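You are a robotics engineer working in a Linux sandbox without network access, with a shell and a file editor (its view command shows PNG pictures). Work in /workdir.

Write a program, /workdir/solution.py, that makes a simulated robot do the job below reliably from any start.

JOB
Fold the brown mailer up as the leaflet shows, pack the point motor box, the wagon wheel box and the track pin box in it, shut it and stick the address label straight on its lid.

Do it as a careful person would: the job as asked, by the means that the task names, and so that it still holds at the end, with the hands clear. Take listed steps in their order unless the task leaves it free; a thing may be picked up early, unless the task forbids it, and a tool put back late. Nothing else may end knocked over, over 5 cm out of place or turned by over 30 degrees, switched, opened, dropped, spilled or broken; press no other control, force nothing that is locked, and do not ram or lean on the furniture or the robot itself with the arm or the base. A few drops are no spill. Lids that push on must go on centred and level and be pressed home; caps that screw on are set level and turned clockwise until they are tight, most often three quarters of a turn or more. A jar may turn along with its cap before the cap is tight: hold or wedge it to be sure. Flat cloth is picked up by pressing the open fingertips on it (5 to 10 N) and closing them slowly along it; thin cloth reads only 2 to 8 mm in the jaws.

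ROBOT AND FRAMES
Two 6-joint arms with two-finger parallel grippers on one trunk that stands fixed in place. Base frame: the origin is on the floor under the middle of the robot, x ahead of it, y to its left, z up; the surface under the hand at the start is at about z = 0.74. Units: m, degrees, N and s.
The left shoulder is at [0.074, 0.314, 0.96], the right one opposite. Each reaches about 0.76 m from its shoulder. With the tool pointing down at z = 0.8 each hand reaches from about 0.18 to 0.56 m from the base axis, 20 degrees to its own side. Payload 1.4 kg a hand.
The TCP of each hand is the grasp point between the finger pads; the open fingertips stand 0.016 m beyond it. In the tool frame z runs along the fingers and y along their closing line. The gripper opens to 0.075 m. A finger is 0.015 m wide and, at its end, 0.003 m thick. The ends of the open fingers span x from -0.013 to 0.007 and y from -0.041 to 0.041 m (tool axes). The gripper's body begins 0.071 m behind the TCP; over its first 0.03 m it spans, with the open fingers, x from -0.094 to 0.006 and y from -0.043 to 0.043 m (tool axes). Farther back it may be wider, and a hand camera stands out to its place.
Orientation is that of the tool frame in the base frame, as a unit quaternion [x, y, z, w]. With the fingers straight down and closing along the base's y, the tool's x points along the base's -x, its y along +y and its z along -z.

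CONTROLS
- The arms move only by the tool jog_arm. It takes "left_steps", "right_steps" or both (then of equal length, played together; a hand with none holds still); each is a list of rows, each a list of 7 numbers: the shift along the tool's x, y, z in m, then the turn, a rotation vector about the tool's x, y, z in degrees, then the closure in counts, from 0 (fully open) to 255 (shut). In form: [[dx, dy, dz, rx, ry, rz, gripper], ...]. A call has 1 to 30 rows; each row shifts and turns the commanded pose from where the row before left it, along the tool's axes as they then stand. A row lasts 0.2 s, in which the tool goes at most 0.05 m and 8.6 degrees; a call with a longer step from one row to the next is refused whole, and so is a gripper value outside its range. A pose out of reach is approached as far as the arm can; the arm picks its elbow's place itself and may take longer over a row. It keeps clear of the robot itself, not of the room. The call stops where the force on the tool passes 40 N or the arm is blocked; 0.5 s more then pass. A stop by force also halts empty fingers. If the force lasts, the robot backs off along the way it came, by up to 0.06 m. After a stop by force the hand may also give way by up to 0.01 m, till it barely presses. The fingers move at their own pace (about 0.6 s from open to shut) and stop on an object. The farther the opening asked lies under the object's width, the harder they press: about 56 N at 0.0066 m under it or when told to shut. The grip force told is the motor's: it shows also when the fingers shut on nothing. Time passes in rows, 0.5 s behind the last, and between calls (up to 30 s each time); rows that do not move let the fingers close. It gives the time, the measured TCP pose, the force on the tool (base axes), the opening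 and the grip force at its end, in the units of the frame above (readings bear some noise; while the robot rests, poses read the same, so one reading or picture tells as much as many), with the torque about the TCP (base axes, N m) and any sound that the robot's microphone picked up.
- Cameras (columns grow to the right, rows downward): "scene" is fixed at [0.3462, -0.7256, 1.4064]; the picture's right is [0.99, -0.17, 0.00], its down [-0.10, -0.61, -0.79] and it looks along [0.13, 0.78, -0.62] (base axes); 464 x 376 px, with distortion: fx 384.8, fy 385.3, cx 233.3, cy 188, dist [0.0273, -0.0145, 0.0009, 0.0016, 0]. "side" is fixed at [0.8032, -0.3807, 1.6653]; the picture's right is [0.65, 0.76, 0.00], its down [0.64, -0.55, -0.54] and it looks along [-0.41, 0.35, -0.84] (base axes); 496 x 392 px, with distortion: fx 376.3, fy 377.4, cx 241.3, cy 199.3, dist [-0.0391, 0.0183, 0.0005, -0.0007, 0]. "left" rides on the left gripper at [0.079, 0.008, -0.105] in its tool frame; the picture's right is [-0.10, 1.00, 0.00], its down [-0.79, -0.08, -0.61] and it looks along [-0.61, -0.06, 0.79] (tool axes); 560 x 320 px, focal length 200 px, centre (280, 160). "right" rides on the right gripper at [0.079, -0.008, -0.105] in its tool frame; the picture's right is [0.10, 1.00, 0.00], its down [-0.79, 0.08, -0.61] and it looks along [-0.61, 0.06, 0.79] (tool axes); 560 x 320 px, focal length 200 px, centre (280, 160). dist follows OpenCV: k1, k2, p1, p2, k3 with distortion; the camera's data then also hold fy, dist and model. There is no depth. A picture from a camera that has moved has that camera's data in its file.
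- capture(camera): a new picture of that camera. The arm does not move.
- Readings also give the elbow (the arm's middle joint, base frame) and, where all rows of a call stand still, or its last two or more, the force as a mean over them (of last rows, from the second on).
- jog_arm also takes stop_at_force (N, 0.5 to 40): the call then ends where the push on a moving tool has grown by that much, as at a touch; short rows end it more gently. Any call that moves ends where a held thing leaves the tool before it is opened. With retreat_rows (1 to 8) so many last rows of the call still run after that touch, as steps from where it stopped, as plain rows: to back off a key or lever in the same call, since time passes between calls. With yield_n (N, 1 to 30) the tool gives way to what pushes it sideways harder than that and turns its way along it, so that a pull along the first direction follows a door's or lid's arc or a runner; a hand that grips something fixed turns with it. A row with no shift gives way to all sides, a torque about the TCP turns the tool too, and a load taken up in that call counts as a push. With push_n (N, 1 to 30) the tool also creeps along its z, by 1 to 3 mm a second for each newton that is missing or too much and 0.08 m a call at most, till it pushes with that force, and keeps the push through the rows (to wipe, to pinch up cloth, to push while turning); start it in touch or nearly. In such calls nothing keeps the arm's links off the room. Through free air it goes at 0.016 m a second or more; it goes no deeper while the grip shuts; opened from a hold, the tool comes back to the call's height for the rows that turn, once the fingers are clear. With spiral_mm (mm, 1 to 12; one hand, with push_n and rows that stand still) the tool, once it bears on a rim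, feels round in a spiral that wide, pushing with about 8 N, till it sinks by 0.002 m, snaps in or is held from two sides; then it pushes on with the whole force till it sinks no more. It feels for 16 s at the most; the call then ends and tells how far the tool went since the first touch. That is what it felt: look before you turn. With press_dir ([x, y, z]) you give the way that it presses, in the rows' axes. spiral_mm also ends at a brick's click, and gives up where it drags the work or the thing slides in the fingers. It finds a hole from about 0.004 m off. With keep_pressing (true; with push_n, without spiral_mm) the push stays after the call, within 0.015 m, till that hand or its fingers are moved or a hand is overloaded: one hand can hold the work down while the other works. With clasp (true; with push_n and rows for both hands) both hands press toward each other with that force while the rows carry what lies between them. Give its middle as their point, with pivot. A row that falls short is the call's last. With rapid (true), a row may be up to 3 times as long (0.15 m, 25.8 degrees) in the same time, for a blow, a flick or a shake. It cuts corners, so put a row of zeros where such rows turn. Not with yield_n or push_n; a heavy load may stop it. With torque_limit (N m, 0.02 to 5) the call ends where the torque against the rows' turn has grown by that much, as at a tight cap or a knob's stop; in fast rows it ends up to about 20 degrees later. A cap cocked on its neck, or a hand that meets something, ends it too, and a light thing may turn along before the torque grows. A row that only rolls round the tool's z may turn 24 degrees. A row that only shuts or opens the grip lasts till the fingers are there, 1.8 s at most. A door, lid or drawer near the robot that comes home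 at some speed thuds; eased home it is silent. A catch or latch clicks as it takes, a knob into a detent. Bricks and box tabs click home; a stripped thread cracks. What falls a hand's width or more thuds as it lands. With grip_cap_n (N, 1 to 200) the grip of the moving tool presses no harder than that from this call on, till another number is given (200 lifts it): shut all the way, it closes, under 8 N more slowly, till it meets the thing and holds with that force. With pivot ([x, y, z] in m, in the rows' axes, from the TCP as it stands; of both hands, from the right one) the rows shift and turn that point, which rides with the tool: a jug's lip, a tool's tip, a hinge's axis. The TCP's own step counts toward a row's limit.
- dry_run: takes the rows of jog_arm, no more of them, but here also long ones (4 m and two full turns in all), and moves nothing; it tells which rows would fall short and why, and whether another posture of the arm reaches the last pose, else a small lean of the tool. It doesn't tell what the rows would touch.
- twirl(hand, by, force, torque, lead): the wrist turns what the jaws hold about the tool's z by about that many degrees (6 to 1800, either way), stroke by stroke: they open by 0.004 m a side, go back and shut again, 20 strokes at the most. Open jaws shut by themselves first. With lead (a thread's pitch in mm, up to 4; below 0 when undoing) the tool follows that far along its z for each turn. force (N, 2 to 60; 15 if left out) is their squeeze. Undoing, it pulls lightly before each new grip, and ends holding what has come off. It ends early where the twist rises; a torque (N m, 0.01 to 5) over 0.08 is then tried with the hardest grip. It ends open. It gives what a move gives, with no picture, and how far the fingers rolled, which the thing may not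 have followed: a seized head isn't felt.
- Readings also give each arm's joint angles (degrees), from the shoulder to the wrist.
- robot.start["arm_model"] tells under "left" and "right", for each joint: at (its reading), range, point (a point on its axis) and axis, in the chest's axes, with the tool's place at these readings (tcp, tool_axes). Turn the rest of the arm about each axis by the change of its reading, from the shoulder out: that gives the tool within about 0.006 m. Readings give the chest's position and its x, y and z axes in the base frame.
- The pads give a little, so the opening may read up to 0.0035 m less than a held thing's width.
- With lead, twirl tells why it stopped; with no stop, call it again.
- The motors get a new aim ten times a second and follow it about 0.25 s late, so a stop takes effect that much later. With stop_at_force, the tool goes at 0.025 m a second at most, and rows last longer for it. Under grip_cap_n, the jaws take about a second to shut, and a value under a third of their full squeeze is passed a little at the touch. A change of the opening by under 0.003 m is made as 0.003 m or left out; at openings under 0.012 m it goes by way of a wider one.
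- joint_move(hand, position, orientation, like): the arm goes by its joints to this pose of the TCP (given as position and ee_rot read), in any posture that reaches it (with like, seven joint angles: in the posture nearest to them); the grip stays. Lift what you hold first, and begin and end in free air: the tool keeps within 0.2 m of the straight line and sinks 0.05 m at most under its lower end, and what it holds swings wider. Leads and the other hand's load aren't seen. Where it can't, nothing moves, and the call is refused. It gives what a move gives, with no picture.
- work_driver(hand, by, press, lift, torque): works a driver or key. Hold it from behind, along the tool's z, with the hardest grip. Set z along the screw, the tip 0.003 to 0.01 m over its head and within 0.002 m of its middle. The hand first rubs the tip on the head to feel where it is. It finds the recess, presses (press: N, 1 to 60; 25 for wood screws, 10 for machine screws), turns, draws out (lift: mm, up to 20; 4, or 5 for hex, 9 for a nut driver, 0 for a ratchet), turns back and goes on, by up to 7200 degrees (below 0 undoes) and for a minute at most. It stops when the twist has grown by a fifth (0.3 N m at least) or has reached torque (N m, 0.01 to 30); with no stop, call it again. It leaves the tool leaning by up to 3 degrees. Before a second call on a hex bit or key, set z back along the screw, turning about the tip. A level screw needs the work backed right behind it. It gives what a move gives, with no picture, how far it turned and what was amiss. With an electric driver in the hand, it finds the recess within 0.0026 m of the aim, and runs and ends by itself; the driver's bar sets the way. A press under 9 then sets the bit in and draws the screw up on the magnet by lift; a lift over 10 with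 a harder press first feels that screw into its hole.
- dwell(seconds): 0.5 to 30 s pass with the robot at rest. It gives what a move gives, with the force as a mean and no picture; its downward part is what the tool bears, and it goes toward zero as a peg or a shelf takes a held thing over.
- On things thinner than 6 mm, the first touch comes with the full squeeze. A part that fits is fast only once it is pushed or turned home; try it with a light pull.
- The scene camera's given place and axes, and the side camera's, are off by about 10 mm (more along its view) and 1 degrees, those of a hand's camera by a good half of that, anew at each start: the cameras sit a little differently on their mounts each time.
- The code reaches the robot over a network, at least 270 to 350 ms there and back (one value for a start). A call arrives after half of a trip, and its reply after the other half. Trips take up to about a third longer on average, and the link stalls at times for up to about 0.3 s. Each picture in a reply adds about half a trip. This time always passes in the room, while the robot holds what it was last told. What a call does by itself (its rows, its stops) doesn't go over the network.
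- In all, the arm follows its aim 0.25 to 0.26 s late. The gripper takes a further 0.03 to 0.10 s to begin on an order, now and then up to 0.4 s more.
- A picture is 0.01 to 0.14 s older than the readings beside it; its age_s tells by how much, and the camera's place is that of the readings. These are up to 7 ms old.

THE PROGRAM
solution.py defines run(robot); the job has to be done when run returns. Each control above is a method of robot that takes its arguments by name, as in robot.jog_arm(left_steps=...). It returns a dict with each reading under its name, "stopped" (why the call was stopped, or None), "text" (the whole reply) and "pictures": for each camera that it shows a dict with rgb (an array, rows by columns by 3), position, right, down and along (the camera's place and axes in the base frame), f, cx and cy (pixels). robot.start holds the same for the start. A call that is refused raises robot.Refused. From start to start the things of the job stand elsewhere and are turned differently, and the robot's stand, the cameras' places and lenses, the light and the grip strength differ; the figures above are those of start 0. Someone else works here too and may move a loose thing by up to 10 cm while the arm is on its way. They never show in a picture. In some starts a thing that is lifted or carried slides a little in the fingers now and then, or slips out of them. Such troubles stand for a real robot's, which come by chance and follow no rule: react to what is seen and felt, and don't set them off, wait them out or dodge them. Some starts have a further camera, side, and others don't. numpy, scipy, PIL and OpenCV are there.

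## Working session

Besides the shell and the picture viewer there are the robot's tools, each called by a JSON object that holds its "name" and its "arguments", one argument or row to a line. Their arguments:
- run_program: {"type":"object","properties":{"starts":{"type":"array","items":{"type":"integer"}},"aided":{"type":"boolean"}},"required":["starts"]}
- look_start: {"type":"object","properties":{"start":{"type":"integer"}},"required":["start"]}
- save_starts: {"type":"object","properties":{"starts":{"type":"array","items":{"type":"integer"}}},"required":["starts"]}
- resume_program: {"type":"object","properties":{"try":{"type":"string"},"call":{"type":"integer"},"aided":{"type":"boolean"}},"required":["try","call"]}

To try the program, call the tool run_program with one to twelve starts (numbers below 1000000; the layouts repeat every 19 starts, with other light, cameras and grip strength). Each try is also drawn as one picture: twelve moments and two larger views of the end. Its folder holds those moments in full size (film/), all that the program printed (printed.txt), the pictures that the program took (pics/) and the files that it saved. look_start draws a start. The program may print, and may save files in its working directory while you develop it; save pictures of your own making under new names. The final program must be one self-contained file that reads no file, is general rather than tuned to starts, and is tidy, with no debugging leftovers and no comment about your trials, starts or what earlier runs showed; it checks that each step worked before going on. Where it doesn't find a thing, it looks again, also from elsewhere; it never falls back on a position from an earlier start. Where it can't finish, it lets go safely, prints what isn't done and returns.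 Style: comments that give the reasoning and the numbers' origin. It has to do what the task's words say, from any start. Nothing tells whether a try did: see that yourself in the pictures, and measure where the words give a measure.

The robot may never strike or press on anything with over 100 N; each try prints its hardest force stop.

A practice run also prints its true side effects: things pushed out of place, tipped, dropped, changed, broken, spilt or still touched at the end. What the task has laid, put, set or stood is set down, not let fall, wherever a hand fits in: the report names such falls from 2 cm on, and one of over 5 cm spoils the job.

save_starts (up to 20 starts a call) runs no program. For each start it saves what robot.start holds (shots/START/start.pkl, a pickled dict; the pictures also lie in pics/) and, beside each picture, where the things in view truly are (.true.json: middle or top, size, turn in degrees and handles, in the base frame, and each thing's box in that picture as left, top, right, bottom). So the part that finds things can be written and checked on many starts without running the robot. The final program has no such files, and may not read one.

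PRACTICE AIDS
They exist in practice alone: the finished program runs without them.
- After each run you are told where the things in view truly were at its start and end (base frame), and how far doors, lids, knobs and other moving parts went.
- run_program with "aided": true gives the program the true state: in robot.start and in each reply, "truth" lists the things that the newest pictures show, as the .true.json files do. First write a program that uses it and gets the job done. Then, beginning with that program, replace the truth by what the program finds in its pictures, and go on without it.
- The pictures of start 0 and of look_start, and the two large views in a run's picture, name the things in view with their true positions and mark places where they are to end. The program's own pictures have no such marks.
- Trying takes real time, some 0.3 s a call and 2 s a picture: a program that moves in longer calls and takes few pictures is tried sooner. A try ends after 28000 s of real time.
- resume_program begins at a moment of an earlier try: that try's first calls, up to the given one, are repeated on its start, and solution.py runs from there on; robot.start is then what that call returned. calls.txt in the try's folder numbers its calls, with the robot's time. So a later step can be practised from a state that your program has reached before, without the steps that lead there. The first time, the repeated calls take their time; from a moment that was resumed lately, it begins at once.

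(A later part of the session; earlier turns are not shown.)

```bash
cd /workdir && cat src/g_tray.py
```

```text
# ---------------------------------------------------------------- folding the tray

FINGERS_ON_CARD = tuple("fingers " + name for name in PANELS)


def shift_mailer(job, choose, move):
    """Bring the mailer to the place that `choose` picks, by the given way of moving it."""
    def check():
        job.see()
        return np.linalg.norm(gap(job.frame, choose()) * (1, 1, 1, 1, 1, 3)) < 9

    if choose() is not job.frame:
        job.insist("moving the mailer", lambda: move(job, choose()), check)


def slide(job, goal):
    """Move the blank by fingertips pressed on its side walls, which still lie flat.

    A fingertip grips card only a little better than card grips the table. So one hand drives and
    presses hard; the other is only a light pivot, for as long as the blank has to turn.
    """
    spots = {hand: (0, 128 * k, 0) for hand, k in SIDE.items()}
    pivot, driver = sorted(HANDS, key=lambda h: np.linalg.norm(carry(goal, spots[h]) - carry(job.frame, spots[h])))
    rig, arm = job.rig, job.arms[driver]

    def turned():
        return about(carry(job.frame, spots[pivot]), UP, gap(job.frame, goal)[5]) @ job.frame

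    def press(hand, force, frames):
        k = SIDE[hand]
        keys = [tool((x, k * 128, 0), (forward, -12 * k), -facing * k)
                for x, forward, facing in product((0, 20, -20, 40), (12, 0, -10, 25), (0, 40, 80, 110))]
        mailers = [Mailer(frame, job.angles) for frame in frames]
        key = job.feasible(hand, [(T, [(raised(m.frame @ T, 16), m) for m in mailers]) for T in keys], 0)
        job.approach(hand, lambda: raised(job.frame @ key, 16), 0)
        job.busy.add(hand)
        rig.touch(hand, raised(job.frame @ key, CARD + 1), force=force)

    def drive(target):
        """The soft wrist trails by up to 30 mm and digs in or eases off as it does: hence short, watched steps."""
        for _ in range(10):
            tip = carry(arm.now(), TIP)
            on_card = carry(inverse(job.frame), tip)
            way = carry(target(), on_card) - tip
            if np.linalg.norm(way) < 4 or not covers(driver + " outer", on_card[None, :2], 3)[0]:
                return
            share = min(1, 28 / np.linalg.norm(way))
            step = share * way + np.clip((arm.force[2] - 14) / 3, -2.5, 5) * UP
            stopped = rig.go(driver, pose(step) @ arm.true(arm.aim_q), speed=50, slack=20, may_stop=True)
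            job.mailer = Mailer(between(job.frame, target(), 0.7 * share), job.angles)
            job.see()
            if stopped:
                return

    turning = abs(gap(job.frame, goal)[5]) > 1.5
    if turning:
        press(pivot, 5, [job.frame])
    press(driver, 14, [job.frame, turned(), goal, pose(30 * unit(goal[:3, 3] - turned()[:3, 3])) @ goal])   # the command leads the hand
    if turning:
        drive(turned)
        job.lift(pivot)
    drive(lambda: goal)
    job.lift(driver)


class Flap:
    """A panel that is raised off the table: a frame on its crease, the side (y) that it lies to, and its width."""

    def __init__(self, job, name, hand, x, y, yaw, side, width):
        self.job, self.name, self.hand, self.side, self.width = job, name, hand, side, width
        self.on_mailer = level(x, y, yaw, 0)

    @property
    def crease(self):
        return self.job.frame @ self.on_mailer

    def key(self, out, z, lean, pitch, on):
        """The hand across the crease, leaning outward, with its point `on` so far out and up."""
        return self.crease @ fork((0, self.side * out, z), -self.side * lean, pitch, 0, on)


def nip(job, flap):
    """Give a flat flap its first few degrees.

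    No finger gets under card that lies on the table. So one fingertip stands hard on the crease,
    the other is squeezed against the cut edge, and the hand rocks about the first.
    """
    rig, hand, k, r, top = job.rig, flap.hand, flap.side, flap.width, 31.0
    arm, opening = job.arms[hand], min(r + 3, OPEN)
    outer, inner = TIP + (0, k * opening / 2, 0), TIP - (0, k * (opening / 2 + 1.5), 0)
    pitch = job.feasible(hand, [(p, [(flap.key(r, 2, a, p, outer), job.mailer) for a in (6, -top)]) for p in (0, 7, 14)],
                         int(opening), FINGERS_ON_CARD, spare=25)
    edge = np.array([np.interp(pitch, (0, 3), (0, 5)), 0, 0])       # pitched, the tip stands on its corner

    job.approach(hand, lambda: flap.key(r + 6, 12, 6, pitch, outer), opening)
    rig.touch(hand, flap.key(r + 6, 0, 6, pitch, outer + edge), outer + edge)
    rig.go(hand, flap.key(r + 6, 0.5, 6, pitch, outer + edge), flap.key(r - 1.5, 0.5, 6, pitch, outer + edge), speed=20, on=outer)
    stance = flap.key(r - 1, 0, np.degrees(CARD / opening), pitch, outer + edge)
    rig.go(hand, arm.pressing(stance, -8 * UP, TIP), arm.pressing(stance, -24 * UP, 0.8 * inner + 0.2 * outer), speed=25)
    for less in (6, 9, 12, 15):     # beyond about 8 N the inner tip would slip
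        rig.grasp(hand, opening - less)
        if arm.squeeze > 4.5:
            break

    def rocked(angle):
        T = about(carry(stance, inner), flap.crease[:3, 0], k * angle) @ stance
        return arm.pressing(T, -np.interp(angle, (0, 14), (24, 14)) * UP, inner)

    rig.go(hand, *map(rocked, np.linspace(0, top, 4)[1:]), speed=25, on=inner, slack=25, may_stop=True)
    rig.go(hand, rocked(0.4 * top), speed=25, on=inner, slack=25, may_stop=True)
    rig.grasp(hand, min(opening + 4, OPEN))
    here, away = arm.now(), k * flap.crease[:3, 1]
    rig.go(hand, here, pose(4 * away + 6 * UP) @ here, pose(6 * away + 25 * UP) @ here, speed=40, slack=25)
    job.see(hand, {flap.name: (-1, 20)}, least=2, doubt=1.2)


def fold_key(flap, angle, top, opening, lean, pitches):
    """The hand whose outer pad carries the flap at this angle, on the way from where it rests to `top`."""
    r = flap.width
    depth = np.clip((r * sind(flap.job.angles[flap.name]) - 1) / cosd(lean), 6, 14)
    # At first the flap's edge rests on the pad; once the flap is steeper than the finger, the tip bears on its face.
    steep = angle > 90 - lean
    out = r - np.interp(angle, (90 - lean, 110 - lean), (depth, max(depth, 13))) if steep else r
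    return flap.key(out * cosd(angle) + CARD / 2 * sind(angle), out * sind(angle) + CARD / 2 * (1 - cosd(angle)),
                    np.interp(angle, (90 - lean, max(top, 100)), (lean, 0)), np.interp(angle, (15, 85), pitches),
                    TIP + (0, flap.side * opening / 2, 0 if steep else -depth))


def fold(job, flap, top, spots, opening, force, pitches=(0, 0)):
    """Get a finger under a flap that stands off the table, and bend it over to `top`; the other hand holds the blank down."""
    rig, hand, k, arm = job.rig, flap.hand, flap.side, job.arms[flap.hand]
    pad, rest = TIP + (0, k * opening / 2, 0), job.angles[flap.name]
    angles = np.linspace(max(rest, np.degrees(5.8 / flap.width)), top, 2 + int((top - rest) / 14))

    def outside(lean, out, up):
        return pose(k * out * flap.crease[:3, 1] + up * UP) @ fold_key(flap, angles[0], top, opening, lean, pitches)

    def pushed(angle, force):
        """Low down, 1.5 N more keep the pad against the edge, which it lifts by friction."""
        push = (0, -k * (force * sind(angle) + 1.5 * cosd(angle) * (angle < 60)), force * cosd(angle))
        return arm.pressing(key(angle), flap.crease[:3, :3] @ push, pad)

    def key(angle):
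        return fold_key(flap, angle, top, opening, lean, pitches)

    pitches = job.feasible(hand, [(p, [(fold_key(flap, top, top, opening, 28, p), job.mailer.folded({flap.name: top}))])
                                  for p in np.add.outer((0, 8, 16), pitches)], opening, FINGERS_ON_CARD)
    lean = job.feasible(hand, [(a, [(outside(a, 14, 0), job.mailer)]) for a in (28, 24, 20, 15)], opening, FINGERS_ON_CARD)
    job.hold(other_hand(hand), spots, 23, [key(a) for a in angles[::-3]], [{flap.name: a} for a in angles[::-3]])
    job.approach(hand, lambda: outside(lean, 14, 12), opening)
    rig.skim(hand, outside(lean, 10, 0))
    rig.go(hand, outside(lean, -1.5, 0), speed=50, on=pad)
    rig.go(hand, *(pushed(a, force * min(1, 0.5 + (a - rest) / 60)) for a in angles[1:]), speed=60, on=pad)
    if top > 130:       # now a degree is a mm, so the blank's slip and the wrist's give are taken out
        job.expect({flap.name: top - 8})
        job.see(other_hand(hand))
        for _ in range(3):
            rig.go(hand, pose(carry(key(top), pad) - carry(arm.now(), pad)) @ arm.true(arm.aim_q), speed=30, on=pad)
    rig.go(hand, *(pushed(a, 0) for a in np.linspace(top, kept(top) - 15, 5)), speed=80, on=pad)
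    job.expect({flap.name: kept(top)})
    rig.go(hand, pose(5 * k * flap.crease[:3, 1] + 40 * UP) @ arm.true(arm.aim_q), slack=20)
    job.lift(other_hand(hand))


def kept(peak):
    """The angle that this card keeps after a crease has been bent to `peak`; the rest springs back."""
    return 0.6 * (peak - 12)


def stand_up(job, flap, wanted, least, others=(), **how):
    """Nip and overbend a flat flap until it stands by itself at about the wanted angle."""
    name, tops = flap.name, [10 + wanted / 0.6]

    def act():
        if job.angles[name] < 4:
            nip(job, flap)
        if job.angles[name] > wanted - 25:     # it has fallen short; it must not go too far either
            tops.append(min(tops[-1] + min((wanted - job.angles[name]) / 0.6, 7), 172))
        if job.angles[name] >= 4:
            fold(job, flap, tops[-1], **how)

    def check():
        job.see(flap.hand, {name: (0, 106), **dict.fromkeys(others, (-50, 6))}, least=3 if others else 2, doubt=2.5)
        return job.angles[name] >= least

    job.insist(f"folding the {name} panel", act, check, 6)


def ear_flap(job, hand):
    return Flap(job, hand + " back ear", hand, 87, SIDE[hand] * EAR_Y, 0, SIDE[hand], 52.1)


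def ear_key(job, back, pitch, at=(95, 36)):
    """The right hand on the upright right back ear, by which the back wall is turned."""
    ear = unfold({"back": back, "right back ear": 90})["right back ear"]
    return job.frame @ fork(carry(ear, (at[0], -EAR_Y - at[1], CARD / 2)), 0, pitch, 0, (3, 0, 7))


def stroke(job, peak, at=(95, 36), pitches=range(55, 20, -3)):
    """Pinch the ear and pitch the hand with it: the grip is rigid, so the wall turns and the floor stays down.

    The wall gets as near to `peak` as the hand's pitch allows. Returns the poses by the wall's angle, and that angle.
    """
    rig, start = job.rig, job.angles["back"]

    def pitch(angle, choices):
        options = [(p, [(withdrawn(ear_key(job, angle, p, at), d), job.mailer.folded({"back": angle})) for d in (0, 10)]) for p in choices]
        return job.feasible("right", options, 10, ("fingers right back ear", "fingers back", "fingers right outer"), 5, 0)

    last = pitch(peak, pitches)
    first = pitch(start, np.arange(max(last - peak + start, -24), last + 4, 3))
    peak = min(peak, start + last - first)

    def key(angle):
        return ear_key(job, angle, first + angle - start, at)

    job.approach("right", lambda: withdrawn(key(start), 35), 22, ranges={"back": (start - 6, start + 6)} if start else {})
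    start = job.angles["back"]
    rig.go("right", key(start))
    rig.settle("right")
    rig.pinch("right", 0.8, 4.5)
    job.busy.add("right")
    rig.go("right", *(raised(key(a), -1) for a in np.linspace(start, peak, 8)[1:]), speed=50)
    job.expect({"back": peak})
    return key, peak


def raise_back(job):
    """Bend the back wall until it rests at over 33 degrees: less, and the lid's weight would tip the blank."""
    peaks = [0]

    def act():
        if job.angles["back"] > 20 and job.frame[0, 3] < 325:      # the raised lid now clears the leaflet
            shift_mailer(job, lambda: job.station((345, 0, 0), (10, 50, 7)), slide)
        job.park("left")        # the lid's wing swings up through where that hand has been holding
        key, peak = stroke(job, 97)
        peaks.append(peak)
        rest = 24 + 0.48 * (peak - 59)      # less than card keeps, for the lid hangs on it
        job.rig.go("right", *(raised(key(a), -1) for a in np.linspace(peak, rest, 5)[1:]), speed=50)
        job.expect({"back": rest})
        job.release("right", 16, 35)

    def check():
        job.see("right", {"back": (0, 48)}, least=2, doubt=1)
        return job.angles["back"] > (33 if peaks[-1] > 94 else 38)

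    job.insist("raising the back wall", act, check, 6)


def raise_front(job):
    """First up, with the floor held down close to the crease; then over, with the holding hand out of the wall's way."""
    hand = "left" if job.frame[1, 3] > -5 else "right"
    k, how = SIDE[hand], {"opening": 30, "force": 4, "pitches": (10, 40)}
    stand_up(job, Flap(job, "front", hand, -HALF_X, 35 * k, -90 * k, -k, 72.6), 55, 35,
             spots=[(x, -k * y) for y in (35, 50) for x in (-15, -5, 5)], **how)
    stand_up(job, Flap(job, "front", hand, -HALF_X, -20 * k, -90 * k, -k, 72.6), 88.5, 86.5, [h + " front ear" for h in HANDS],
             spots=[(x, -k * y) for y in (110, 130) for x in (25, 10, 40)], **how)


def front_ear_key(job, hand, angle, out=37.0):
    """From above on a front ear, with the camera toward its crease, so that the last joint turns it."""
    k = SIDE[hand]
    ear = job.mailer.folded({hand + " front ear": angle}).panel(hand + " front ear")
    return ear @ astride((-HALF_X - 47, k * (EAR_Y + out), CARD / 2), (1, 0, 0), (0, -k, 0))


def turn_front_ear(job, hand):
    rig, name, k = job.rig, hand + " front ear", SIDE[hand]

    def key(angle):
        return front_ear_key(job, hand, angle)

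    def act():
        # The wrist does not turn as far back as the ear stands, so the closing jaws first gather the ear in.
        options = [(a, [(key(a), job.mailer)]) for a in max(job.angles[name], 0) + np.arange(0, 45, 4)]
        first, top = 4 + job.feasible(hand, options, 12, FINGERS_ON_CARD), 162

        def over():
            return pose(carry(front_ear_key(job, hand, job.angles[name], 34), TIP) - carry(key(first), TIP)) @ key(first)

        if other_hand(hand) not in job.busy:
            job.hold(other_hand(hand), [(0, -k * 130), (-15, -k * 150)], 16, [key(a) for a in (first, 60, 110, 140, top)],
                     [{}, {"back": 90}])
        job.approach(hand, lambda: withdrawn(over(), 45), 50, ranges={name: (job.angles[name] - 20, job.angles[name] + 20)}, doubt=4)
        rig.go(hand, over(), (key(first), 12), speed=50)
        rig.pinch(hand, 0.8, 4.5)
        rig.go(hand, *map(key, np.linspace(first, top, 13)[1:]))
        rig.wait(1)
        rig.go(hand, *map(key, np.linspace(top, 90, 7)[1:]))
        job.expect({name: 90})
        job.release(hand)

    def check():
        job.see(hand, {"front": (76, 100), name: (-50, 110)}, least=2)
        return job.angles[name] > 82

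    job.insist(f"turning the {name} in", act, check)


def take_front(job, hand, goal, y=24, pitches=(0, 15, 30, -15)):
    """Pinch the upright front wall, in a way that reaches to the goal as well; returns the hand's pose on the mailer."""
    k, ends = SIDE[hand], (job.mailer, Mailer(goal, job.angles))
    keys = [unfold(job.angles)["front"] @ astride((-HALF_X - 48, y * k, CARD / 2), (cosd(p), -k * sind(p), 0), (0, k, 0)) for p in pitches]
    key = job.feasible(hand, [(T, [(withdrawn(m.frame @ T, d), m) for m in ends for d in (0, 45)]) for T in keys], 48, FINGERS_ON_CARD)
    job.lift(*job.busy)
    job.see()
    if job.tipped:
        job.hold(other_hand(hand), [(20, -k * 140)], 10, [job.frame @ key])
    job.approach(hand, lambda: withdrawn(job.frame @ key, 45), 48)     # wide, for the wall may lean by 20 degrees
    job.rig.go(hand, job.frame @ key)
    job.rig.pinch(hand, 0.8, 4.5)
    job.lift(*job.busy)
    job.busy.add(hand)
    return key


def drag(job, goal):
    """Move the mailer by its front wall; the other hand needs its side wall flat, to press a tipped blank down."""
    hand = HANDS[int(job.frame[1, 3] + goal[1, 3] < -60 and job.angles["left outer"] < 10)]
    key = take_front(job, hand, goal)
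    carry_along(job, hand, lambda: job.frame @ key, goal)
    job.release(hand, 36)


def carry_along(job, hand, key, goal):
    """Take the mailer by a wall to the goal, 3 mm off the table: dragged under the arm's weight, the wall would bend."""
    keys, start = [], job.frame
    for t in (0, 0.25, 0.5, 0.75, 1):
        job.mailer = Mailer(between(start, goal, t), job.angles)
        keys.append(raised(key(), 3))
    job.rig.go(hand, *keys, speed=70)
    job.rig.settle(hand, 1.5)
    job.rig.go(hand, key(), speed=25)


def fold_ends(job):
    """Front and back walls up and the four ears in."""
    nips = [(ear_flap(job, hand).key(58, 0, 28, 0, TIP + (0, k * 27, 0)), 55) for hand, k in SIDE.items()]
    nips = [(inverse(job.frame) @ T, w) for T, w in nips]
    shift_mailer(job, lambda: job.station((345, 0, 0), (18, 40, 7), hands=nips), slide)
    for hand, k in SIDE.items():
        stand_up(job, ear_flap(job, hand), 90, 82, spots=[(90, -k * 45), (40, -k * 50), (30, -k * 125)], opening=50, force=2)
    B_MARK(job, "ears")
    raise_back(job)
    shift_mailer(job, lambda: job.station((430, 0, 0), (12, 45, 7), [{"back": 33}], front=138), slide)
    B_MARK(job, "back")
    raise_front(job)
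    B_MARK(job, "front")
    shift_mailer(job, lambda: side_station(job, "left", -10), drag)
    turn_front_ear(job, "left")
    job.lift("right")
    turn_front_ear(job, "right")    # the left hand stays, for now the blank would tip
    B_MARK(job, "twisted")
```

```bash
cd /workdir && cat src/j_close.py src/c_mailer.py src/e_room.py src/l_run.py; cat ed.py; cat mk; cat build
```

```text
# ---------------------------------------------------------------- closing

LID_X = HALF_X + WALL               # the lid's crease on the flat blank
TUCK_X = LID_X + LID
WINGS = [hand + " wing" for hand in HANDS]


def wing_key(job, hand, lid, wing):
    """On a wing from its tip and slightly from outside; this one grip serves to turn both wing and lid."""
    k = SIDE[hand]
    panel = job.mailer.folded({"lid": lid, hand + " wing": wing}).panel(hand + " wing")
    return panel @ astride((LID_X + 62, k * (LID_Y + 43), CARD / 2), (-cosd(33), -k * sind(33), 0), (-sind(33), k * cosd(33), 0))


def fold_wings(job):
    """Turn both wings in and lower the lid until they stand inside the side walls, which then hold them."""
    rig = job.rig

    def key(hand, lid=None, wing=None):
        return wing_key(job, hand, job.angles["lid"] if lid is None else lid, job.angles[hand + " wing"] if wing is None else wing)

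    def sweep(lid, wing):
        ends = [(job.angles["lid"], lid)] + [(job.angles[name], job.angles[name] if wing is None else wing) for name in WINGS]
        steps = np.linspace(*np.transpose(ends), 2 + int(np.ptp(ends, axis=1).max() / 5))[1:]
        rig.both({hand: [key(hand, step[0], step[1 + i]) for step in steps] for i, hand in enumerate(HANDS)}, 120, 15)
        job.expect(dict(zip(("lid", *WINGS), steps[-1])))

    def act():
        shift_mailer(job, lambda: closing_station(job), move_tray)
        for hand in HANDS:
            job.approach(hand, lambda: withdrawn(key(hand), 45), 30, ranges={"lid": job.angles["lid"] + np.array([-8, 8])})
            job.busy.add(hand)
        rig.both({hand: [key(hand)] for hand in HANDS}, 80)
        for hand in HANDS:
            rig.pinch(hand, 0.8, 4.5)
        if job.angles["lid"] < 12:
            sweep(62, None)         # so that the lid will rest at some 30 degrees, and keep the wings in
        sweep(10, None)
        sweep(10, 90.5)
        sweep(41, 90.3)
        rig.play({hand: [(arm.aim_q, 24)] for hand, arm in job.arms.items()}, may_stop=True)
        rig.both({hand: [withdrawn(key(hand), 45)] for hand in HANDS}, 80, 15)
        job.busy.clear()
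        job.expect({"lid": 36, **dict.fromkeys(WINGS, 87)})

    def check():
        job.see("left", {"lid": (-8, 60), **dict.fromkeys(WINGS, (-4, 96))}, least=3, doubt=3)
        return min(job.angles[name] for name in WINGS) > 76 and job.angles["lid"] > 20

    job.insist("turning the wings in", act, check)


def tuck_key(job, lid, tuck):
    """On the tuck flap from its left edge, so that the last joint turns it."""
    return job.mailer.folded({"lid": lid, "tuck": tuck}).panel("tuck") @ astride((TUCK_X + 44, 62, CARD / 2), (0, -1, 0), (1, 0, 0))


def crease_tuck(job):
    """Bend the tuck flap until it stands at about 50 degrees; a right fingertip keeps the lid from giving way."""
    rig = job.rig

    def prop(back):
        point = carry(unfold({**job.angles, "lid": job.angles["lid"] + 1})["lid"], (LID_X + 30, -35, -back))
        return job.frame @ tool(point, (0, 30), 90, CORNER + (0, 2, 0))

    def beside():
        """The wrist does not turn as far back as the flap stands; the closing jaws gather it in."""
        keys = [tuck_key(job, job.angles["lid"], tuck) for tuck in (job.angles["tuck"], max(job.angles["tuck"], 14))]
        return pose(keys[0][:3, 3], keys[1][:3, :3])

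    def act():
        job.approach("right", lambda: prop(20), 0)
        rig.go("right", prop(0), speed=40)
        rig.settle("right")
        job.busy.add("right")
        tuck = max(job.angles["tuck"], 14)
        job.approach("left", lambda: withdrawn(beside(), 40), 40, like=(10, 50, 110, -50, 10, 110),
                     ranges={name: job.angles[name] + np.array([-8, 8]) for name in ("lid", "tuck")}, doubt=3)
        rig.go("left", beside(), (tuck_key(job, job.angles["lid"] + 2, tuck), 10), speed=60, slack=20)
        rig.pinch("left", 0.8, 4.5)
        job.expect({"lid": 38, "tuck": 54})
        rig.go("left", *(tuck_key(job, 38, a) for a in (*np.linspace(tuck, 98, 7)[1:], 84, 70, 54)), speed=70, slack=20)
        job.release("left", 25, 40)
        rig.go("right", prop(30))
        job.busy.clear()
        job.expect({"lid": 38, "tuck": 48})

    def check():
        job.see("left", {"lid": (20, 70), "tuck": (-10, 90)}, least=2)
        return job.angles["tuck"] > 32

    job.insist("creasing the tuck flap", act, check)


def vee_key(job, lid, tuck, r=54.0, off=3.0, lean=None, opening=None):
    """The left hand's open fingertips: one on the tuck flap, r from its crease, and one so far off the lid.

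    With lean and opening given, only the fingertip on the lid is kept in place.
    """
    panels = unfold({"back": 90, "lid": lid, "tuck": tuck})
    on_tuck, on_lid = carry(panels["tuck"], (TUCK_X + r, 20, 0)), carry(panels["lid"], (TUCK_X - 36, 20, -off))
    point, finger = (on_tuck, -1) if lean is None else (on_lid, 1)
    if lean is None:
        span, normal = on_lid - on_tuck, panels["lid"][:3, 2]
        lean = max(0, np.degrees(np.arctan2(span[2], span[0])))
        opening = np.clip(span @ normal / (normal @ (cosd(lean), 0, sind(lean))), 0 if tuck > 70 else 58, OPEN)
    R = turn((0, -lean, 0)) @ fork((0, 0, 0), 0, 25, -90)[:3, :3]
    return job.frame @ pose(point - R @ (CORNER + (0, finger * opening / 2, 0)), R), opening


def tuck_tip(job):
    """How far the tuck flap's tip is inside the front wall, and how far above it."""
    x, _, z = carry(unfold(job.angles)["tuck"], (TUCK_X + 68, 0, 0))
    return x + HALF_X - CARD / 2, z - WALL


def tucked(job):
    inside, above = tuck_tip(job)
    return above < -3 and (inside > -4 or job.angles["lid"] > 83)     # a flap left outside holds the lid at 75


def tuck_in(job):
    """Bend the tuck flap to 120 degrees, at which its tip passes inside the front wall, and lower the lid.

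    The light mailer slides back under this push until it meets a right fingertip. The lid gives way too,
    and the left fingertip slips on the flap, so each step is watched.
    """
    rig, arm = job.rig, job.arms["left"]

    def behind(back, z=64):
        return job.frame @ pose((HALF_X + 4 + back, -22, z), turn((0, 10, 0))) @ fork((0, 0, 0), 0, 52, 90, CORNER)

    def look(lid, tuck):
        job.expect({"lid": lid, "tuck": tuck})
        job.see("left", {"lid": (34, 76), "tuck": (tuck - 30, tuck + 14)}, least=3, doubt=3)

    def steer(push, most, off, *way):
        """Lead the spot of the flap that the fingertip is on to where it lies at these angles.

        The command leads the hand by some 12 mm, mostly for the joints' friction; `push` is the share of that which is kept.
        """
        finger, flap = CORNER - (0, arm.opening / 2, 0), job.mailer.panel("tuck")
        r = np.clip(carry(inverse(flap), carry(arm.now(), finger))[0] - TUCK_X, 20, 58)
        lead = carry(between(arm.now(), arm.true(arm.aim_q), push), finger) - carry(flap, (TUCK_X + r, 20, 0))
        B_LOG("    steer", 0, r, lead, np.array(tuck_tip(job)))
        rig.go("left", *((pose(lead) @ T, w) for T, w in (vee_key(job, *step, min(r, most), off) for step in way)), speed=50, slack=15)
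        look(*way[-1])

    job.approach("right", lambda: behind(10, 90), 0)
    rig.go("right", behind(10), job.arms["right"].pressing(behind(0), -job.frame[:3, 0]), speed=50)
    job.busy.add("right")
    lid, tuck = job.angles["lid"], job.angles["tuck"]
    job.approach("left", lambda: vee_key(job, lid - 1, tuck - 15)[0], vee_key(job, lid - 1, tuck - 15)[1])
    job.busy.add("left")
    keys = [vee_key(job, *step) for step in np.linspace((lid + 2, tuck), (51, 92), 4)]
    rig.go("left", *((arm.pressing(T, 1.5 * job.frame[:3, 0]), w) for T, w in keys), speed=50, slack=15)
    look(52, 90)
    for _ in range(5):
        steer(1, 58, 3, (job.angles["lid"] - 3, job.angles["tuck"] + 8), (46, min(job.angles["tuck"] + 32, 122)))
        if tuck_tip(job)[0] > 6:
            break
    for off in (-2, -5, -8):    # now the other fingertip leads; let go too early, the tip would spring out over the wall
        if tuck_tip(job)[0] > 2 and tuck_tip(job)[1] > -13:
            steer(0.3, 36, off, ((job.angles["lid"] + 67) / 2, 118), (67, 112))
    if not tucked(job):
        raise Trouble("the flap's tip does not get inside the front wall")
    rig.go("right", behind(10), withdrawn(behind(15), 70), slack=30)
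    rig.go("left", *(vee_key(job, a, 112, 36, 0, lean, w) for a, lean, w in ((69, 22, 58), (71, 12, OPEN))), speed=50, slack=15)
    job.expect({"lid": 70, "tuck": 100})
    job.busy.discard("right")
    job.park("right")
    rig.go("left", *(vee_key(job, a, 90, 36, 0, (90 - a) / 2, OPEN) for a in (77, 84, 90)), speed=50, slack=15)
    job.expect({"lid": 86, "tuck": 90})
    job.lift("left")


def press_lid(job):
    """The flap's friction holds the lid wherever it is left, so its front edge is pressed onto the walls; says if it got there."""
    def key(z):
        return job.frame @ tool((-38, 0, z), (12, -12))

    job.approach("left", lambda: key(110), 0)
    job.rig.go("left", key(TOP + 8), key(TOP), speed=40)
    job.rig.bear("left", 10)
    home = carry(job.arms["left"].now(), TIP)[2] < TABLE + TOP - 1     # 10 N sink a shut lid by some 5 mm
    job.expect({"lid": 91})
    job.lift("left")
    return home


def closing_station(job):
    """Far enough out for the hands to lie level beside the lid, and near enough to reach behind it."""
    return job.station((468, -10, 0), (5, 12, 2))


def close(job):
    felt = [False]

    def act():
        if not tucked(job):
            tuck_in(job)
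        felt.append(press_lid(job))

    def check():
        job.see("left", {"lid": (25, 94), "tuck": (20, 110)}, least=2)
        return job.angles["lid"] > (83 if felt[-1] else 88) and tucked(job)      # the pictures err by up to 5 degrees

    fold_wings(job)
    B_MARK(job, "wings")
    crease_tuck(job)
    B_MARK(job, "tuck")
    job.insist("shutting the lid", act, check)
    job.expect({"lid": 91, "tuck": 90})
    B_MARK(job, "shut")


# ---------------------------------------------------------------- the mailer

# The mailer's frame lies on the table under the middle of its floor: x runs from the front wall
# to the lid, y to the left. The blank's measures are taken from pictures of it lying flat.
CARD = 3.0
HALF_X, HALF_Y = 56.5, 93.3         # the floor, crease to crease
WALL = 73.2                         # height of a wall, crease to crease
EAR_Y, LID_Y, LID = 90.0, 82.0, 110.0
TOP = 76.0                          # height of the shut lid's upper face
STRIP, INNER = 6.8, 71.0            # the top and the inner leaf of a side wall


def mirrored(half):
    return half + [(x, -y) for x, y in half[::-1]]


def blank():
    """Panels as name: (parent, point on the crease, crease axis, convex outline), parents first.

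    Floor and back wall share a crease that always lies on the table, so both count their angle from the table.
    """
    mid, back, top = CARD / 2, HALF_X + WALL, HALF_Y + WALL
    panels = {"floor": (None, (HALF_X, 0, 0), (0, 1, 0), mirrored([(-HALF_X, HALF_Y), (HALF_X, HALF_Y)])),
              "front": ("floor", (-HALF_X, 0, mid), (0, 1, 0), mirrored([(-129.1, EAR_Y), (-HALF_X, EAR_Y)])),
              "back": (None, (HALF_X, 0, mid), (0, -1, 0), mirrored([(HALF_X, EAR_Y), (back, EAR_Y)])),
              "lid": ("back", (back, 0, mid), (0, -1, 0), mirrored([(back, LID_Y), (back + LID, LID_Y)])),
              "tuck": ("lid", (back + LID, 0, mid), (0, -1, 0),
                       mirrored([(back + LID, 77.4), (290, 77.4), (302.6, 72.3), (307.9, 59.5)]))}
    ear = [(60.5, EAR_Y), (60.5, 142.1), (111.5, 142.1), (126.3, 118), (127.3, EAR_Y)]
    wing = [(133, LID_Y), (138, 100), (151, 121.5), (165, 134.5), (181, 146), (211, 146), (234, LID_Y)]
    for hand, s in SIDE.items():
        for name, parent, y, outline in (
                ("front ear", "front", EAR_Y, [(-x, y) for x, y in ear]),
                ("back ear", "back", EAR_Y, ear),
                ("outer", "floor", HALF_Y, [(-58, HALF_Y), (-58, top), (58, top), (58, HALF_Y)]),
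                ("top", hand + " outer", top, [(-53, top), (-53, top + STRIP), (53, top + STRIP), (53, top)]),
                ("inner", hand + " top", top + STRIP, [(-52.7, top + STRIP), (-51.8, top + STRIP + INNER),
                                                       (51.8, top + STRIP + INNER), (52.7, top + STRIP)]),
                ("wing", "lid", LID_Y, wing)):
            panels[f"{hand} {name}"] = (parent, (0, s * y, mid), (s, 0, 0), [(a, s * b) for a, b in outline])
    # Outlines run anticlockwise, so that an edge's outward normal lies to its right.
    return {n: (p, np.array(c, float), a,
                cv2.convexHull(np.array(o, np.float32))[:, 0].astype(float)) for n, (p, c, a, o) in panels.items()}


PANELS = blank()
CREASES = list(PANELS)
SLABS = {n: Solid([np.array([(*p, z) for p in panel[3] for z in (0, CARD)])]) for n, panel in PANELS.items()}


def unfold(angles):
    """Pose of every panel in the mailer's frame, from a dict of crease angles (flat where none is given)."""
    poses = {}
    for name, (parent, point, axis, _) in PANELS.items():
        poses[name] = poses.get(parent, np.eye(4)) @ about(point, axis, angles.get(name, 0.0))
    return poses


# ---------------------------------------------------------------- keeping clear

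# The stand that carries the arms, measured in the fixed cameras' pictures; it overhangs the table.
# The robot refuses poses that come within about 12 mm of it.
STAND = Solid([block((-100, 170), (-430, 430), (850, 880))], 25)


class Posture:
    """An arm at given joint readings, with what is needed to measure its room."""

    def __init__(self, arm, q=None, opening=None):
        self.q = arm.aim_q if q is None else q
        self.tool, self.read = arm.true(self.q), arm.chain(self.q)[0]
        self.solids = hand_solids(int(round(arm.grip if opening is None else opening)))
        self.balls, self.radii = arm.links(self.q)
        self.load = arm.load

    def as_read(self):
        """The robot guards itself by its readings, not by where it truly is."""
        twin = copy(self)
        twin.tool = self.read
        return twin

    def from_body(self, solid, T, first=0):
        """Room between a solid and all of the arm but its fingers."""
        links = solid.distance(carry(inverse(T), self.balls[first:])) - self.radii[first:]
        return min(links.min(), clearance(self.solids[1], self.tool, solid, T))

    def from_fingers(self, solid, T):
        room = clearance(self.solids[0], self.tool, solid, T)
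        return min(room, clearance(self.load[0], self.tool @ self.load[1], solid, T)) if self.load else room

    def from_arm(self, other):
        links = np.linalg.norm(self.balls[:, None] - other.balls, axis=2) - self.radii[:, None] - other.radii
        mine = [min(self.from_body(s, other.tool), self.from_fingers(s, other.tool)) for s in other.solids]
        theirs = [(s.distance(carry(inverse(self.tool), other.balls)) - other.radii).min() for s in self.solids]
        return min(links.min(), *mine, *theirs)

    def room(self, things, other=None):
        """Room to everything, by name; a name that starts with "fingers" is the fingers' room."""
        guarded, lowest = self.as_read(), [carry(self.tool, s.points)[:, 2].min() for s in self.solids]
        out = {"fingers table": lowest[0] - TABLE, "table": min(lowest[1], (self.balls[:, 2] - self.radii).min()) - TABLE,
               "stand": min(guarded.from_body(STAND, np.eye(4), 8), guarded.from_fingers(STAND, np.eye(4))) - 12}
        for name, (solid, T) in things.items():
            out[name], out["fingers " + name] = self.from_body(solid, T), self.from_fingers(solid, T)
        if other:
            out["other arm"] = min(self.from_arm(other), guarded.from_arm(other.as_read()))
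        return out


def other_hand(hand):
    return HANDS[hand == "left"]


def panels_of(mailer):
    return {name: (SLABS[name], T) for name, T in zip(PANELS, mailer.panels)}


def route(arm, goal, opening, things, other, guard=0.0):
    """Joint readings that lead through free air from where the arm is to the goal's, or None.

    The stops on offer lie up, back, aside and ahead of both ends, on the arm's own side, and at random
    near those. The shortest way over them is tried, and a leg that is not free is struck out.
    """
    def room(q):
        return np.array(list(Posture(arm, q, opening).room(things, other).values()))

    def far(a, b):
        return abs(a - b) @ [1, 1, 0.8, 0.4, 0.3, 0.2]      # about 8 mm of the hand's way a unit

    ends = [(q, room(q)) for q in (arm.aim_q, goal)]
    # The robot guards itself against its stand and its other arm, so there the margin only has to spare a refusal.
    margin = np.array([{"stand": guard, "other arm": 10 + guard}.get(n, 18) for n in Posture(arm).room(things, other)])

    def fits(q):
        """Near its ends a route may be as tight as they are; from there the margin grows."""
        return (room(q) >= np.min([margin] + [np.minimum(r, r / 2) - 2 + 0.5 * far(q, end) for end, r in ends], axis=0)).all()

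    @cache
    def free(i, k):
        count = int(np.ceil(max(far(stops[i], stops[k]) / 2.5, 1)))
        return all(fits(stops[i] + (stops[k] - stops[i]) * n / count) for n in sorted(range(1, count), key=lambda n: -(n & -n)))

    def offers():
        """More and more stops: none, then the likely ones, then random ones."""
        yield []
        poses = [pose(distance * unit(way)) @ arm.true(q) for q, _ in ends for distance in (45, 130)
                 for way in (UP, -arm.true(q)[:3, 2], (-1, arm.side, 1), (0, arm.side, 0.2), (1, 0, 1))]
        yield ([arm.solve(T, ends[i // 10][0])[0] for i, T in enumerate(poses)]
               + [arm.reach(tool((x, y * arm.side, 940), (20, 0)))[0] for x, y in ((320, 240), (340, 400), (480, 420))])
        for _ in range(4):
            yield [np.clip(stops[i] + dice.normal(0, [10, 10, 12, 18, 18, 30]), arm.low(), arm.high())
                   for i in dice.integers(len(stops), size=25)]

    stops, dice = [arm.aim_q, goal], np.random.default_rng(0)
    for offer in offers():
        stops += filter(fits, offer)
        cost = (far(np.array(stops)[:, None], np.array(stops)) + 5) ** 2    # short legs are likelier to be free
        while (before := dijkstra(cost, indices=1, return_predecessors=True)[1])[0] > 0:
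            way = [0]
            while way[-1] != 1:
                way.append(before[way[-1]])
            blocked = next((leg for leg in zip(way, way[1:]) if not free(*sorted(leg))), None)
            if not blocked:
                for i in range(len(way) - 2, 0, -1):
                    if free(*sorted((way[i - 1], way[i + 1]))):
                        del way[i]
                return [stops[i] for i in way[1:]]
            cost[blocked] = cost[blocked[::-1]] = 0
    return None


# ---------------------------------------------------------------- the job

STEPS = (("finding the blank", survey), ("folding its ends up", fold_ends), ("rolling its sides in", fold_sides),
         ("packing the boxes", pack), ("shutting the lid", close), ("sticking the label on", stick_label))


def run(robot):
    job = Job(robot)
    for done, (_, step) in enumerate(STEPS):
        try:
            step(job)
        except Exception as why:    # whatever it is, the hands must still let go
            print(f"Given up ({why}). Not done: {', '.join(name for name, _ in STEPS[done:])}.")
            try:
                job.let_go()
            except (Trouble, robot.Refused) as trouble:
                print(f"The hands could not be taken away: {trouble}")
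            return
    print("The mailer is folded, packed, shut and labelled.")
import glob,sys
sys.tracebacklimit=0
def path(f): return f if '/' in f else glob.glob('/workdir/src/'+f+'*')[0]
def sub(f,*pairs):
    f=path(f); s=open(f).read()
    for a,b in zip(pairs[::2],pairs[1::2]):
        if s.count(a)!=1: print('FAILED',f,s.count(a),a[:90]); continue
        s=s.replace(a,b)
    open(f,'w').write(s)
def cut(f,a,b,new):
    f=path(f); s=open(f).read()
    if s.count(a)!=1: return print('FAILED cut',f,s.count(a),a[:90])
    i=s.index(a); k=s.index(b,i+1) if b else len(s)
    open(f,'w').write(s[:i]+new+s[k:])
#!/usr/bin/env python3
"""mk 'body' | mk RUN_START:tag 'body' [RUN_START:tag 'body' ...]   ('>stage' in a body runs all stages from there on)"""
import sys,re
ST=['survey','fold_ends','fold_sides','pack','close','stick_label']
a=sys.argv[1:]; a=['',a[0]] if len(a)==1 else a
s="import os; os.environ['OPENBLAS_NUM_THREADS']='1'\nimport sys; sys.path.insert(0,'/workdir')\nimport h as H\nfrom h import *\ncv2.setNumThreads(1)\n"; cases=[]
for i,(ck,body) in enumerate(zip(a[::2],a[1::2])):
    body=re.sub(r'>(\w+)(?:\.\.(\w+))?$',lambda m:'\n'.join(f'{x}(job)' for x in ST[ST.index(m[1]):ST.index(m[2] or ST[-1])+1]),body)
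    s+=f"def body{i}(job):\n"+''.join('    '+l+'\n' for l in body.split('\n')); p=None
    if ck:
        d,t=ck.split(':'); p=f"/workdir/runs/{d.replace('_','_start')}/ck_{t}.pkl"
        print(d,[l[:22] for l in open(p.rsplit('/',1)[0]+'/log.txt') if l.startswith('CHECK '+t+' ')])
    cases.append(f"({p!r},body{i})")
open('/workdir/solution.py','w').write(s+f"def run(robot): pick(robot,[{','.join(cases)}])\n")
#!/usr/bin/env python3
import glob,re
s=''.join(open(f).read() for f in sorted(glob.glob('/workdir/src/*.py')))
s=''.join(l for l in s.splitlines(True) if not re.search(r'\bB_(LOG|MARK)\(|\.dbg\b',l))
compile(s,'solution.py','exec'); open('/workdir/solution.py','w').write(s); print(len(s.splitlines()),'lines')
```

```bash
cd /workdir && sed -n '/^class Mailer/,/^def sight/p' src/d_see.py
```

```text
class Mailer:
    """Where the mailer is and how far each crease is folded."""

    def __init__(self, frame, angles=None):
        self.frame, self.angles = frame, {**dict.fromkeys(CREASES, 0.0), **(angles or {})}
        self.panels = np.array([frame @ T for T in unfold(self.angles).values()])

    def folded(self, angles):
        return Mailer(self.frame, {**self.angles, **angles})

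    def panel(self, name):
        return self.panels[list(PANELS).index(name)]

    def hits(self, eye, points):
        """How far along each ray from the eye through a point it meets each panel: 1 at the point, inf never."""
        out = np.full((len(PANELS), len(points)), np.inf)
        for k, (T, name) in enumerate(zip(self.panels, PANELS)):
            e, ray = carry(inverse(T), eye), (points - eye) @ T[:3, :3]
            for z in (0.3, CARD - 0.3):
                t = (z - e[2]) / np.where(abs(ray[:, 2]) < 1e-9, 1e-9, ray[:, 2])
                out[k] = np.minimum(out[k], np.where(covers(name, e[:2] + t[:, None] * ray[:, :2]) & (t > 0), t, np.inf))
        return out.T

    def outline_in(self, view, panels):
        """These panels' rim points in sight: index, place, pixel, steps out and along, the cut's width, and the way to card behind."""
        rim = np.flatnonzero(panels[RIM_PANEL])
        T = self.panels[RIM_PANEL[rim]]
        R, eye = T[:, :3, :3], view.pose[:3, 3]
        low = np.einsum("nij,nj->ni", R, RIM_AT[rim]) + T[:, :3, 3]
        out, up = np.einsum("nij,nj->ni", R, RIM_OUT[rim]), R[:, :, 2]
        # Of a cut's two lines the outline is the far one where the cut faces the camera.
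        above, facing = ((eye - low) * up).sum(1) > CARD / 2, ((eye - low) * out).sum(1) > 0
        X = low + up * CARD * (above != facing)[:, None]
        uv = view.pixels(X)
        along = view.pixels(X + np.cross(up, out)) - uv
        normal = unit(along) @ [[0, -1], [1, 0]]
        normal *= np.sign(((view.pixels(X + out) - uv) * normal).sum(1))[:, None]
        band = abs(((view.pixels(low + up * CARD) - view.pixels(low)) * normal).sum(1)) * facing * RIM_CUT[rim]
        scale = view.depth(X) / view.f[0]       # mm a pixel
        index = np.flatnonzero((view.depth(X) > 25) & view.shows(uv) & (np.linalg.norm(along, axis=1) * scale > 0.25))
        at, side = X[index], (normal[index] @ view.pose[:3, :2].T) * scale[index, None]
        inner, outer = np.split(self.hits(eye, np.r_[at - 0.5 * side, at + 3.5 * side]), 2)
        inner[np.arange(len(at)), RIM_PANEL[rim[index]]] = np.inf
        distance = np.linalg.norm(at - eye, axis=1)
        clear = (1 - inner.min(1)) * distance < 3.5
        beyond = np.minimum(outer.min(1), 1e6) - 1
        height = (((at + 3.5 * side - eye) * (1 + beyond[:, None]) + eye - low[index]) * up[index]).sum(1)
        beyond = np.where(abs(height - CARD / 2) < 5, 0, beyond * distance)     # card in the same plane makes no edge
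        beyond, index = beyond[clear], index[clear]
        band[band < 1.6] = 0        # a narrower cut drowns in the picture's blur
        X = np.where(band[:, None] > 0, low + up * CARD / 2, X)[index]
        return rim[index], X, view.pixels(X), normal[index], along[index], band[index], beyond


def peaks(score):
    """Place of each row's highest value, to a fraction of a sample, and that value."""
    k = np.clip(score.argmax(1), 1, score.shape[1] - 2)
    a, b, c = (score[np.arange(len(k)), k + i] for i in (-1, 0, 1))
    return k + np.clip(0.5 * (a - c) / np.minimum(a - 2 * b + c, -1e-6), -1, 1), b


def card_edges(view, mailer, reach, panels):
    """Look along the normals of the expected outline for the card's edges; says too how many were expected.

    A cut that faces the camera shows as a dark band, card before anything greyer as a step in
    redness, and card before other card as a step in brightness.
    """
    outline = mailer.outline_in(view, panels)
    keep = (outline[6] > 6) | (outline[5] > 0) & (outline[6] != 0)
    index, X, uv, normal, along, band, beyond = (a[keep] for a in outline)
    if not len(index):
        return index, X, uv, normal, 0
    stride = normal * np.clip(200 / view.depth(X), 1, 3)[:, None]      # close to the lens, look at least `reach` mm far
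    line = uv[:, None] + stride[:, None] * np.arange(-reach, reach + 0.01, 0.5)[:, None]

    def colour(offset, spread=(0.0,)):
        at = line + (normal * np.reshape(offset, (-1, 1)))[:, None]
        return sum(view.sample(at + s * along[:, None], view.even) for s in spread) / len(spread)

    def tint(c):
        return np.log(c[..., 0] / c[..., 2])

    flutes = (-2.8, -0.9, 0.9, 2.8)     # mm along the edge, to even out one flute
    inside, outside = colour(-band / 2 - 3), colour(band / 2 + 3)
    face, near, far = (colour(offset, flutes) for offset in (-band / 2 - 1, band / 2 - 1, band / 2 + 1))
    cut = np.sort([colour(0 * band, [s])[..., 1] for s in flutes], axis=0)[:2].mean(0)     # the hollows are dark
    # Card is about 0.46 redder than the table by this measure, whatever the light's cast.
    is_card, on_card = tint(inside) > 0.22, tint(outside) > 0.22
    dark = np.log(np.minimum(face[..., 1], far[..., 1]) / cut) / 0.14 * (band[:, None] > 0) * (is_card | on_card)
    step = abs(np.log(near[..., 1] / far[..., 1])) / 0.12 * on_card
    redder = (near - far) @ np.float32([1, 0, -1]) / (0.025 * (near + far)[..., 1]) * (tint(inside) - tint(outside) > 0.15)
    border = np.where(beyond[:, None] > 1e4, redder, step * (beyond[:, None] > 6)) * is_card
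    score = np.where(dark.max(1, keepdims=True) > 2.5, dark, np.maximum(dark, border))
    at, strength = peaks(score * view.shows(line - 3 * normal[:, None]) * view.shows(line + 3 * normal[:, None]))
    offset = 0.5 * at - reach
    ok = (strength > 1) & (abs(offset) < reach - 0.3)
    view.dbg = (np.where(band > 0, 0, np.where(beyond > 1e4, 1, 2)), offset, ok, uv, stride)
    return index[ok], X[ok], (uv + stride * offset[:, None])[ok], (stride / (stride ** 2).sum(1)[:, None])[ok], len(ok)


def fit_mailer(views, mailer, loose, creases=None, shake=None, reaches=(12, 7, 4, 2.5, 2.5), only=WHOLE):
    """Move the model until its outline lies on the card's edges in the views.

    loose: spreads of the frame's six freedoms; creases: spread of each angle that may change;
    shake: how far each camera may be off (mm, degrees). Returns the model with its support noted.
    """
    creases = creases or {}
    columns = [CREASES.index(c) for c in creases]
    shakes = [shake or ((2.0, 0.6) if view.hand else (1.0, 0.1)) for view in views]
    spread = np.r_[loose, list(creases.values()), np.repeat(shakes, 3)] + 1e-6
    x, first, told = np.zeros(len(spread)), 6 + len(columns), [v.pose for v in views]

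    def place():
        frame = pose(mailer.frame[:3, 3] + x[:3], turn(x[3:6]) @ mailer.frame[:3, :3])
        for i, (view, T) in enumerate(zip(views, told)):
            d = x[first + 6 * i:first + 6 * i + 6]
            view.pose = pose(T[:3, 3] + d[:3], turn(d[3:]) @ T[:3, :3])
        return Mailer(frame, {**mailer.angles, **{c: mailer.angles[c] + a for c, a in zip(creases, x[6:])}})

    for reach in reaches:
        model = place()
        found = [card_edges(v, model, reach, only) for v in views]
        panels = model.panels
        local = [np.einsum("nij,nj->ni", np.linalg.inv(panels)[RIM_PANEL[f[0]]], np.c_[f[1], np.ones(len(f[1]))]) for f in found]
        for _ in range(3):
            model = place()
            panels = model.panels
            rows, misses = [], []
            for i, (view, (index, _, seen, normal, _)) in enumerate(zip(views, found)):
                X = np.einsum("nij,nj->ni", panels[RIM_PANEL[index]], local[i])[:, :3]
                uv = view.pixels(X)
                pull = np.stack([((view.pixels(X + e) - uv) * normal).sum(1) for e in np.eye(3)], -1)
                J = np.zeros((len(X), len(x)))
                J[:, :3], J[:, 3:6] = pull, np.radians(np.cross(X - model.frame[:3, 3], pull))
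                for j, k in enumerate(columns):
                    _, point, axis, _ = PANELS[CREASES[k]]
                    lever = np.cross(X - carry(panels[k], point), pull) @ (panels[k][:3, :3] @ axis)
                    J[:, 6 + j] = np.radians(lever) * MOVED_BY[RIM_PANEL[index], k]
                J[:, first + 6 * i:first + 6 * i + 6] = -np.c_[pull, np.radians(np.cross(X - view.pose[:3, 3], pull))]
                rows.append(J)
                misses.append(((seen - uv) * normal).sum(1))
            J, miss = np.vstack(rows), np.concatenate(misses)
            width = reach / 4       # neighbouring points err alike, hence the generous 2.5 below
            weight = 1 / (1 + (miss / width) ** 2) / (2.5 * width) ** 2
            H = J.T @ (J * weight[:, None]) + np.diag(spread ** -2)
            x += np.linalg.solve(H, J.T @ (weight * miss) - x / spread ** 2)
    model = place()
    model.cameras = [v.pose for v in views]
    for view, T in zip(views, told):
        view.pose = T
    model.information = H
    model.doubt = dict(zip(("x", "y", "z", "roll", "pitch", "yaw", *creases), np.sqrt(np.diag(np.linalg.inv(H)))))
    model.met = int((abs(miss) < 1).sum())
    expected = sum(f[4] for f in found)
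    model.share, model.score = model.met / max(expected, 1), model.met - 0.35 * expected
    return model


def alike(crease, angle):
    """The two creases along a side wall's top are too close to tell apart, so they count as bent alike."""
    return dict.fromkeys((crease, crease.replace("top", "inner")), angle)


def moved_by(creases):
    return MOVED_BY[:, [CREASES.index(c) for c in creases]].any(1)


def blinded(view, mailer, panels):
    """The view with these panels' outline counted as hidden, so that no other panel can claim it."""
    view = copy(view)
    view.hidden = view.hidden.copy()
    _, _, uv, _, along, _, beyond = mailer.outline_in(view, panels)
    cv2.polylines(view.hidden, np.round(np.stack([uv - 2.5 * along, uv + 2.5 * along], 1)[beyond > 6]).astype(np.int32), False, 1, 2)
    return view


def support(views, mailer, panels):
    """Edges found where these panels have them, less a part of those expected."""
    total = 0.0
    for view in views:
        _, X, seen, normal, expected = card_edges(view, mailer, 3, panels)
        total += (1 / (1 + (((seen - view.pixels(X)) * normal).sum(1) / 1.2) ** 2)).sum() - 0.3 * expected
    return total


def measure(views, mailer, ranges):
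    """Fit the mailer's place, and the angles of the creases whose ranges are given, parents first.

    A fit that only slides downhill takes a wall's foot for its top, so each range is tried from end
    to end, once the rest of the mailer has shown exactly how the cameras stand.
    """
    views, names = [copy(view) for view in views], list(ranges)
    loose = {c: 1.5 for c in CREASES if mailer.panel(c)[2, 2] < 0.999 and c not in ranges}
    fit = fit_mailer(views, mailer, (6, 6, 0, 0, 0, 3), loose, only=~moved_by(names))
    fit.leads = {}
    if not ranges:
        return fit
    for view, found in zip(views, fit.cameras):
        view.pose = found
    leads = {}
    for i, name in enumerate(names):
        panels = moved_by([name]) & ~moved_by(names[i + 1:])
        angles = np.arange(ranges[name][0], ranges[name][1] + 0.1, 1 if panels.sum() > 3 or np.ptp(ranges[name]) < 30 else 2)
        rest = [blinded(view, fit, ~moved_by(names[i:])) for view in views]
        scores = np.array([support(rest, fit.folded(alike(name, a)), panels) for a in angles])
        scores += 4 * np.exp(-((angles - mailer.angles[name]) / 8) ** 2)       # where little is seen, the expected angle wins
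        best = angles[scores.argmax()]
        leads[name] = scores.max() - max([0, *scores[abs(angles - best) > 7]])
        fit = fit.folded(alike(name, best))
    fit = fit_mailer(views, fit, (1, 1, 0, 0, 0, 0.5), {**loose, **dict.fromkeys(names, 3)}, (0.7, 0.2), (4, 2.5, 2.5))
    fit.leads = leads
    return fit


# ---------------------------------------------------------------- calibration

def finger_edges(opening):
    """Points on the fingers' outline, its direction there, and the way out in the picture."""
    rows = []
    for s in (-1, 1):
        lines = [(0, 1, 8, 1), (1, 2, 12, 1)] + ([(3, 4, 8, -1)] if opening > 55 else [])
        for a, b, count, way in lines:
            for t in np.linspace(0.1, 0.85, count):
                point = FINGER[a] + (FINGER[b] - FINGER[a]) * t + (0, opening / 2, 0)
                rows.append((*point * (1, s, 1), *unit(FINGER[b] - FINGER[a]) * (1, s, 1), way * s, 0))
        rows += [(*(FINGER[0] * (1, 0.6, 1) + (0, opening / 2, 0)) * (1, s, 1), 0, 1, 0, 0, -1)] * 2
    return np.split(np.array(rows), (3, 6), axis=1)


def finger_offset(arm, views):
    """How far the camera sits off its told place on the hand, from where it sees the dark fingers."""
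    lines = []
    for view in views:
        X, along, way = finger_edges(view.opening)
        normal = unit(view.pixels(X + along, arm.lens) - view.pixels(X, arm.lens)) @ [[0, -1], [1, 0]]
        lines.append((view, X, normal * np.sign((normal * way).sum(1))[:, None]))

    def contrast(view, uv, normal):
        return view.sample(uv + 0.75 * normal)[..., 0] - view.sample(uv - 0.75 * normal)[..., 0]

    grid = np.stack(np.meshgrid(*[np.arange(-16.5, 17, 1.5)] * 3), -1).reshape(-1, 3)
    score = sum(np.tanh(contrast(v, v.pixels(X - grid[:, None], arm.lens), n) / 20).sum(1) for v, X, n in lines[:3])
    offset = grid[score.argmax()]
    for reach in (3, 2, 1.5):
        steps, rows, misses = np.arange(-reach, reach + 0.01, 0.25), [], []
        for view, X, normal in lines:
            uv, J = slopes(lambda d: view.pixels(X - d, arm.lens), offset)
            at, strength = peaks(contrast(view, uv[:, None] + normal[:, None] * steps[:, None], normal[:, None]))
            rows.append(np.einsum("ni,nij->nj", normal, J)[strength > 15])
            misses.append((0.25 * at - reach)[strength > 15])
        J, miss = np.vstack(rows), np.concatenate(misses)
        weight = 1 / (1 + (3 * miss / reach) ** 2)
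        offset = offset + np.linalg.solve(J.T @ (J * weight[:, None]) + 0.01 * np.eye(3), J.T @ (weight * miss))
    return offset


def sight(view, mailer):
```

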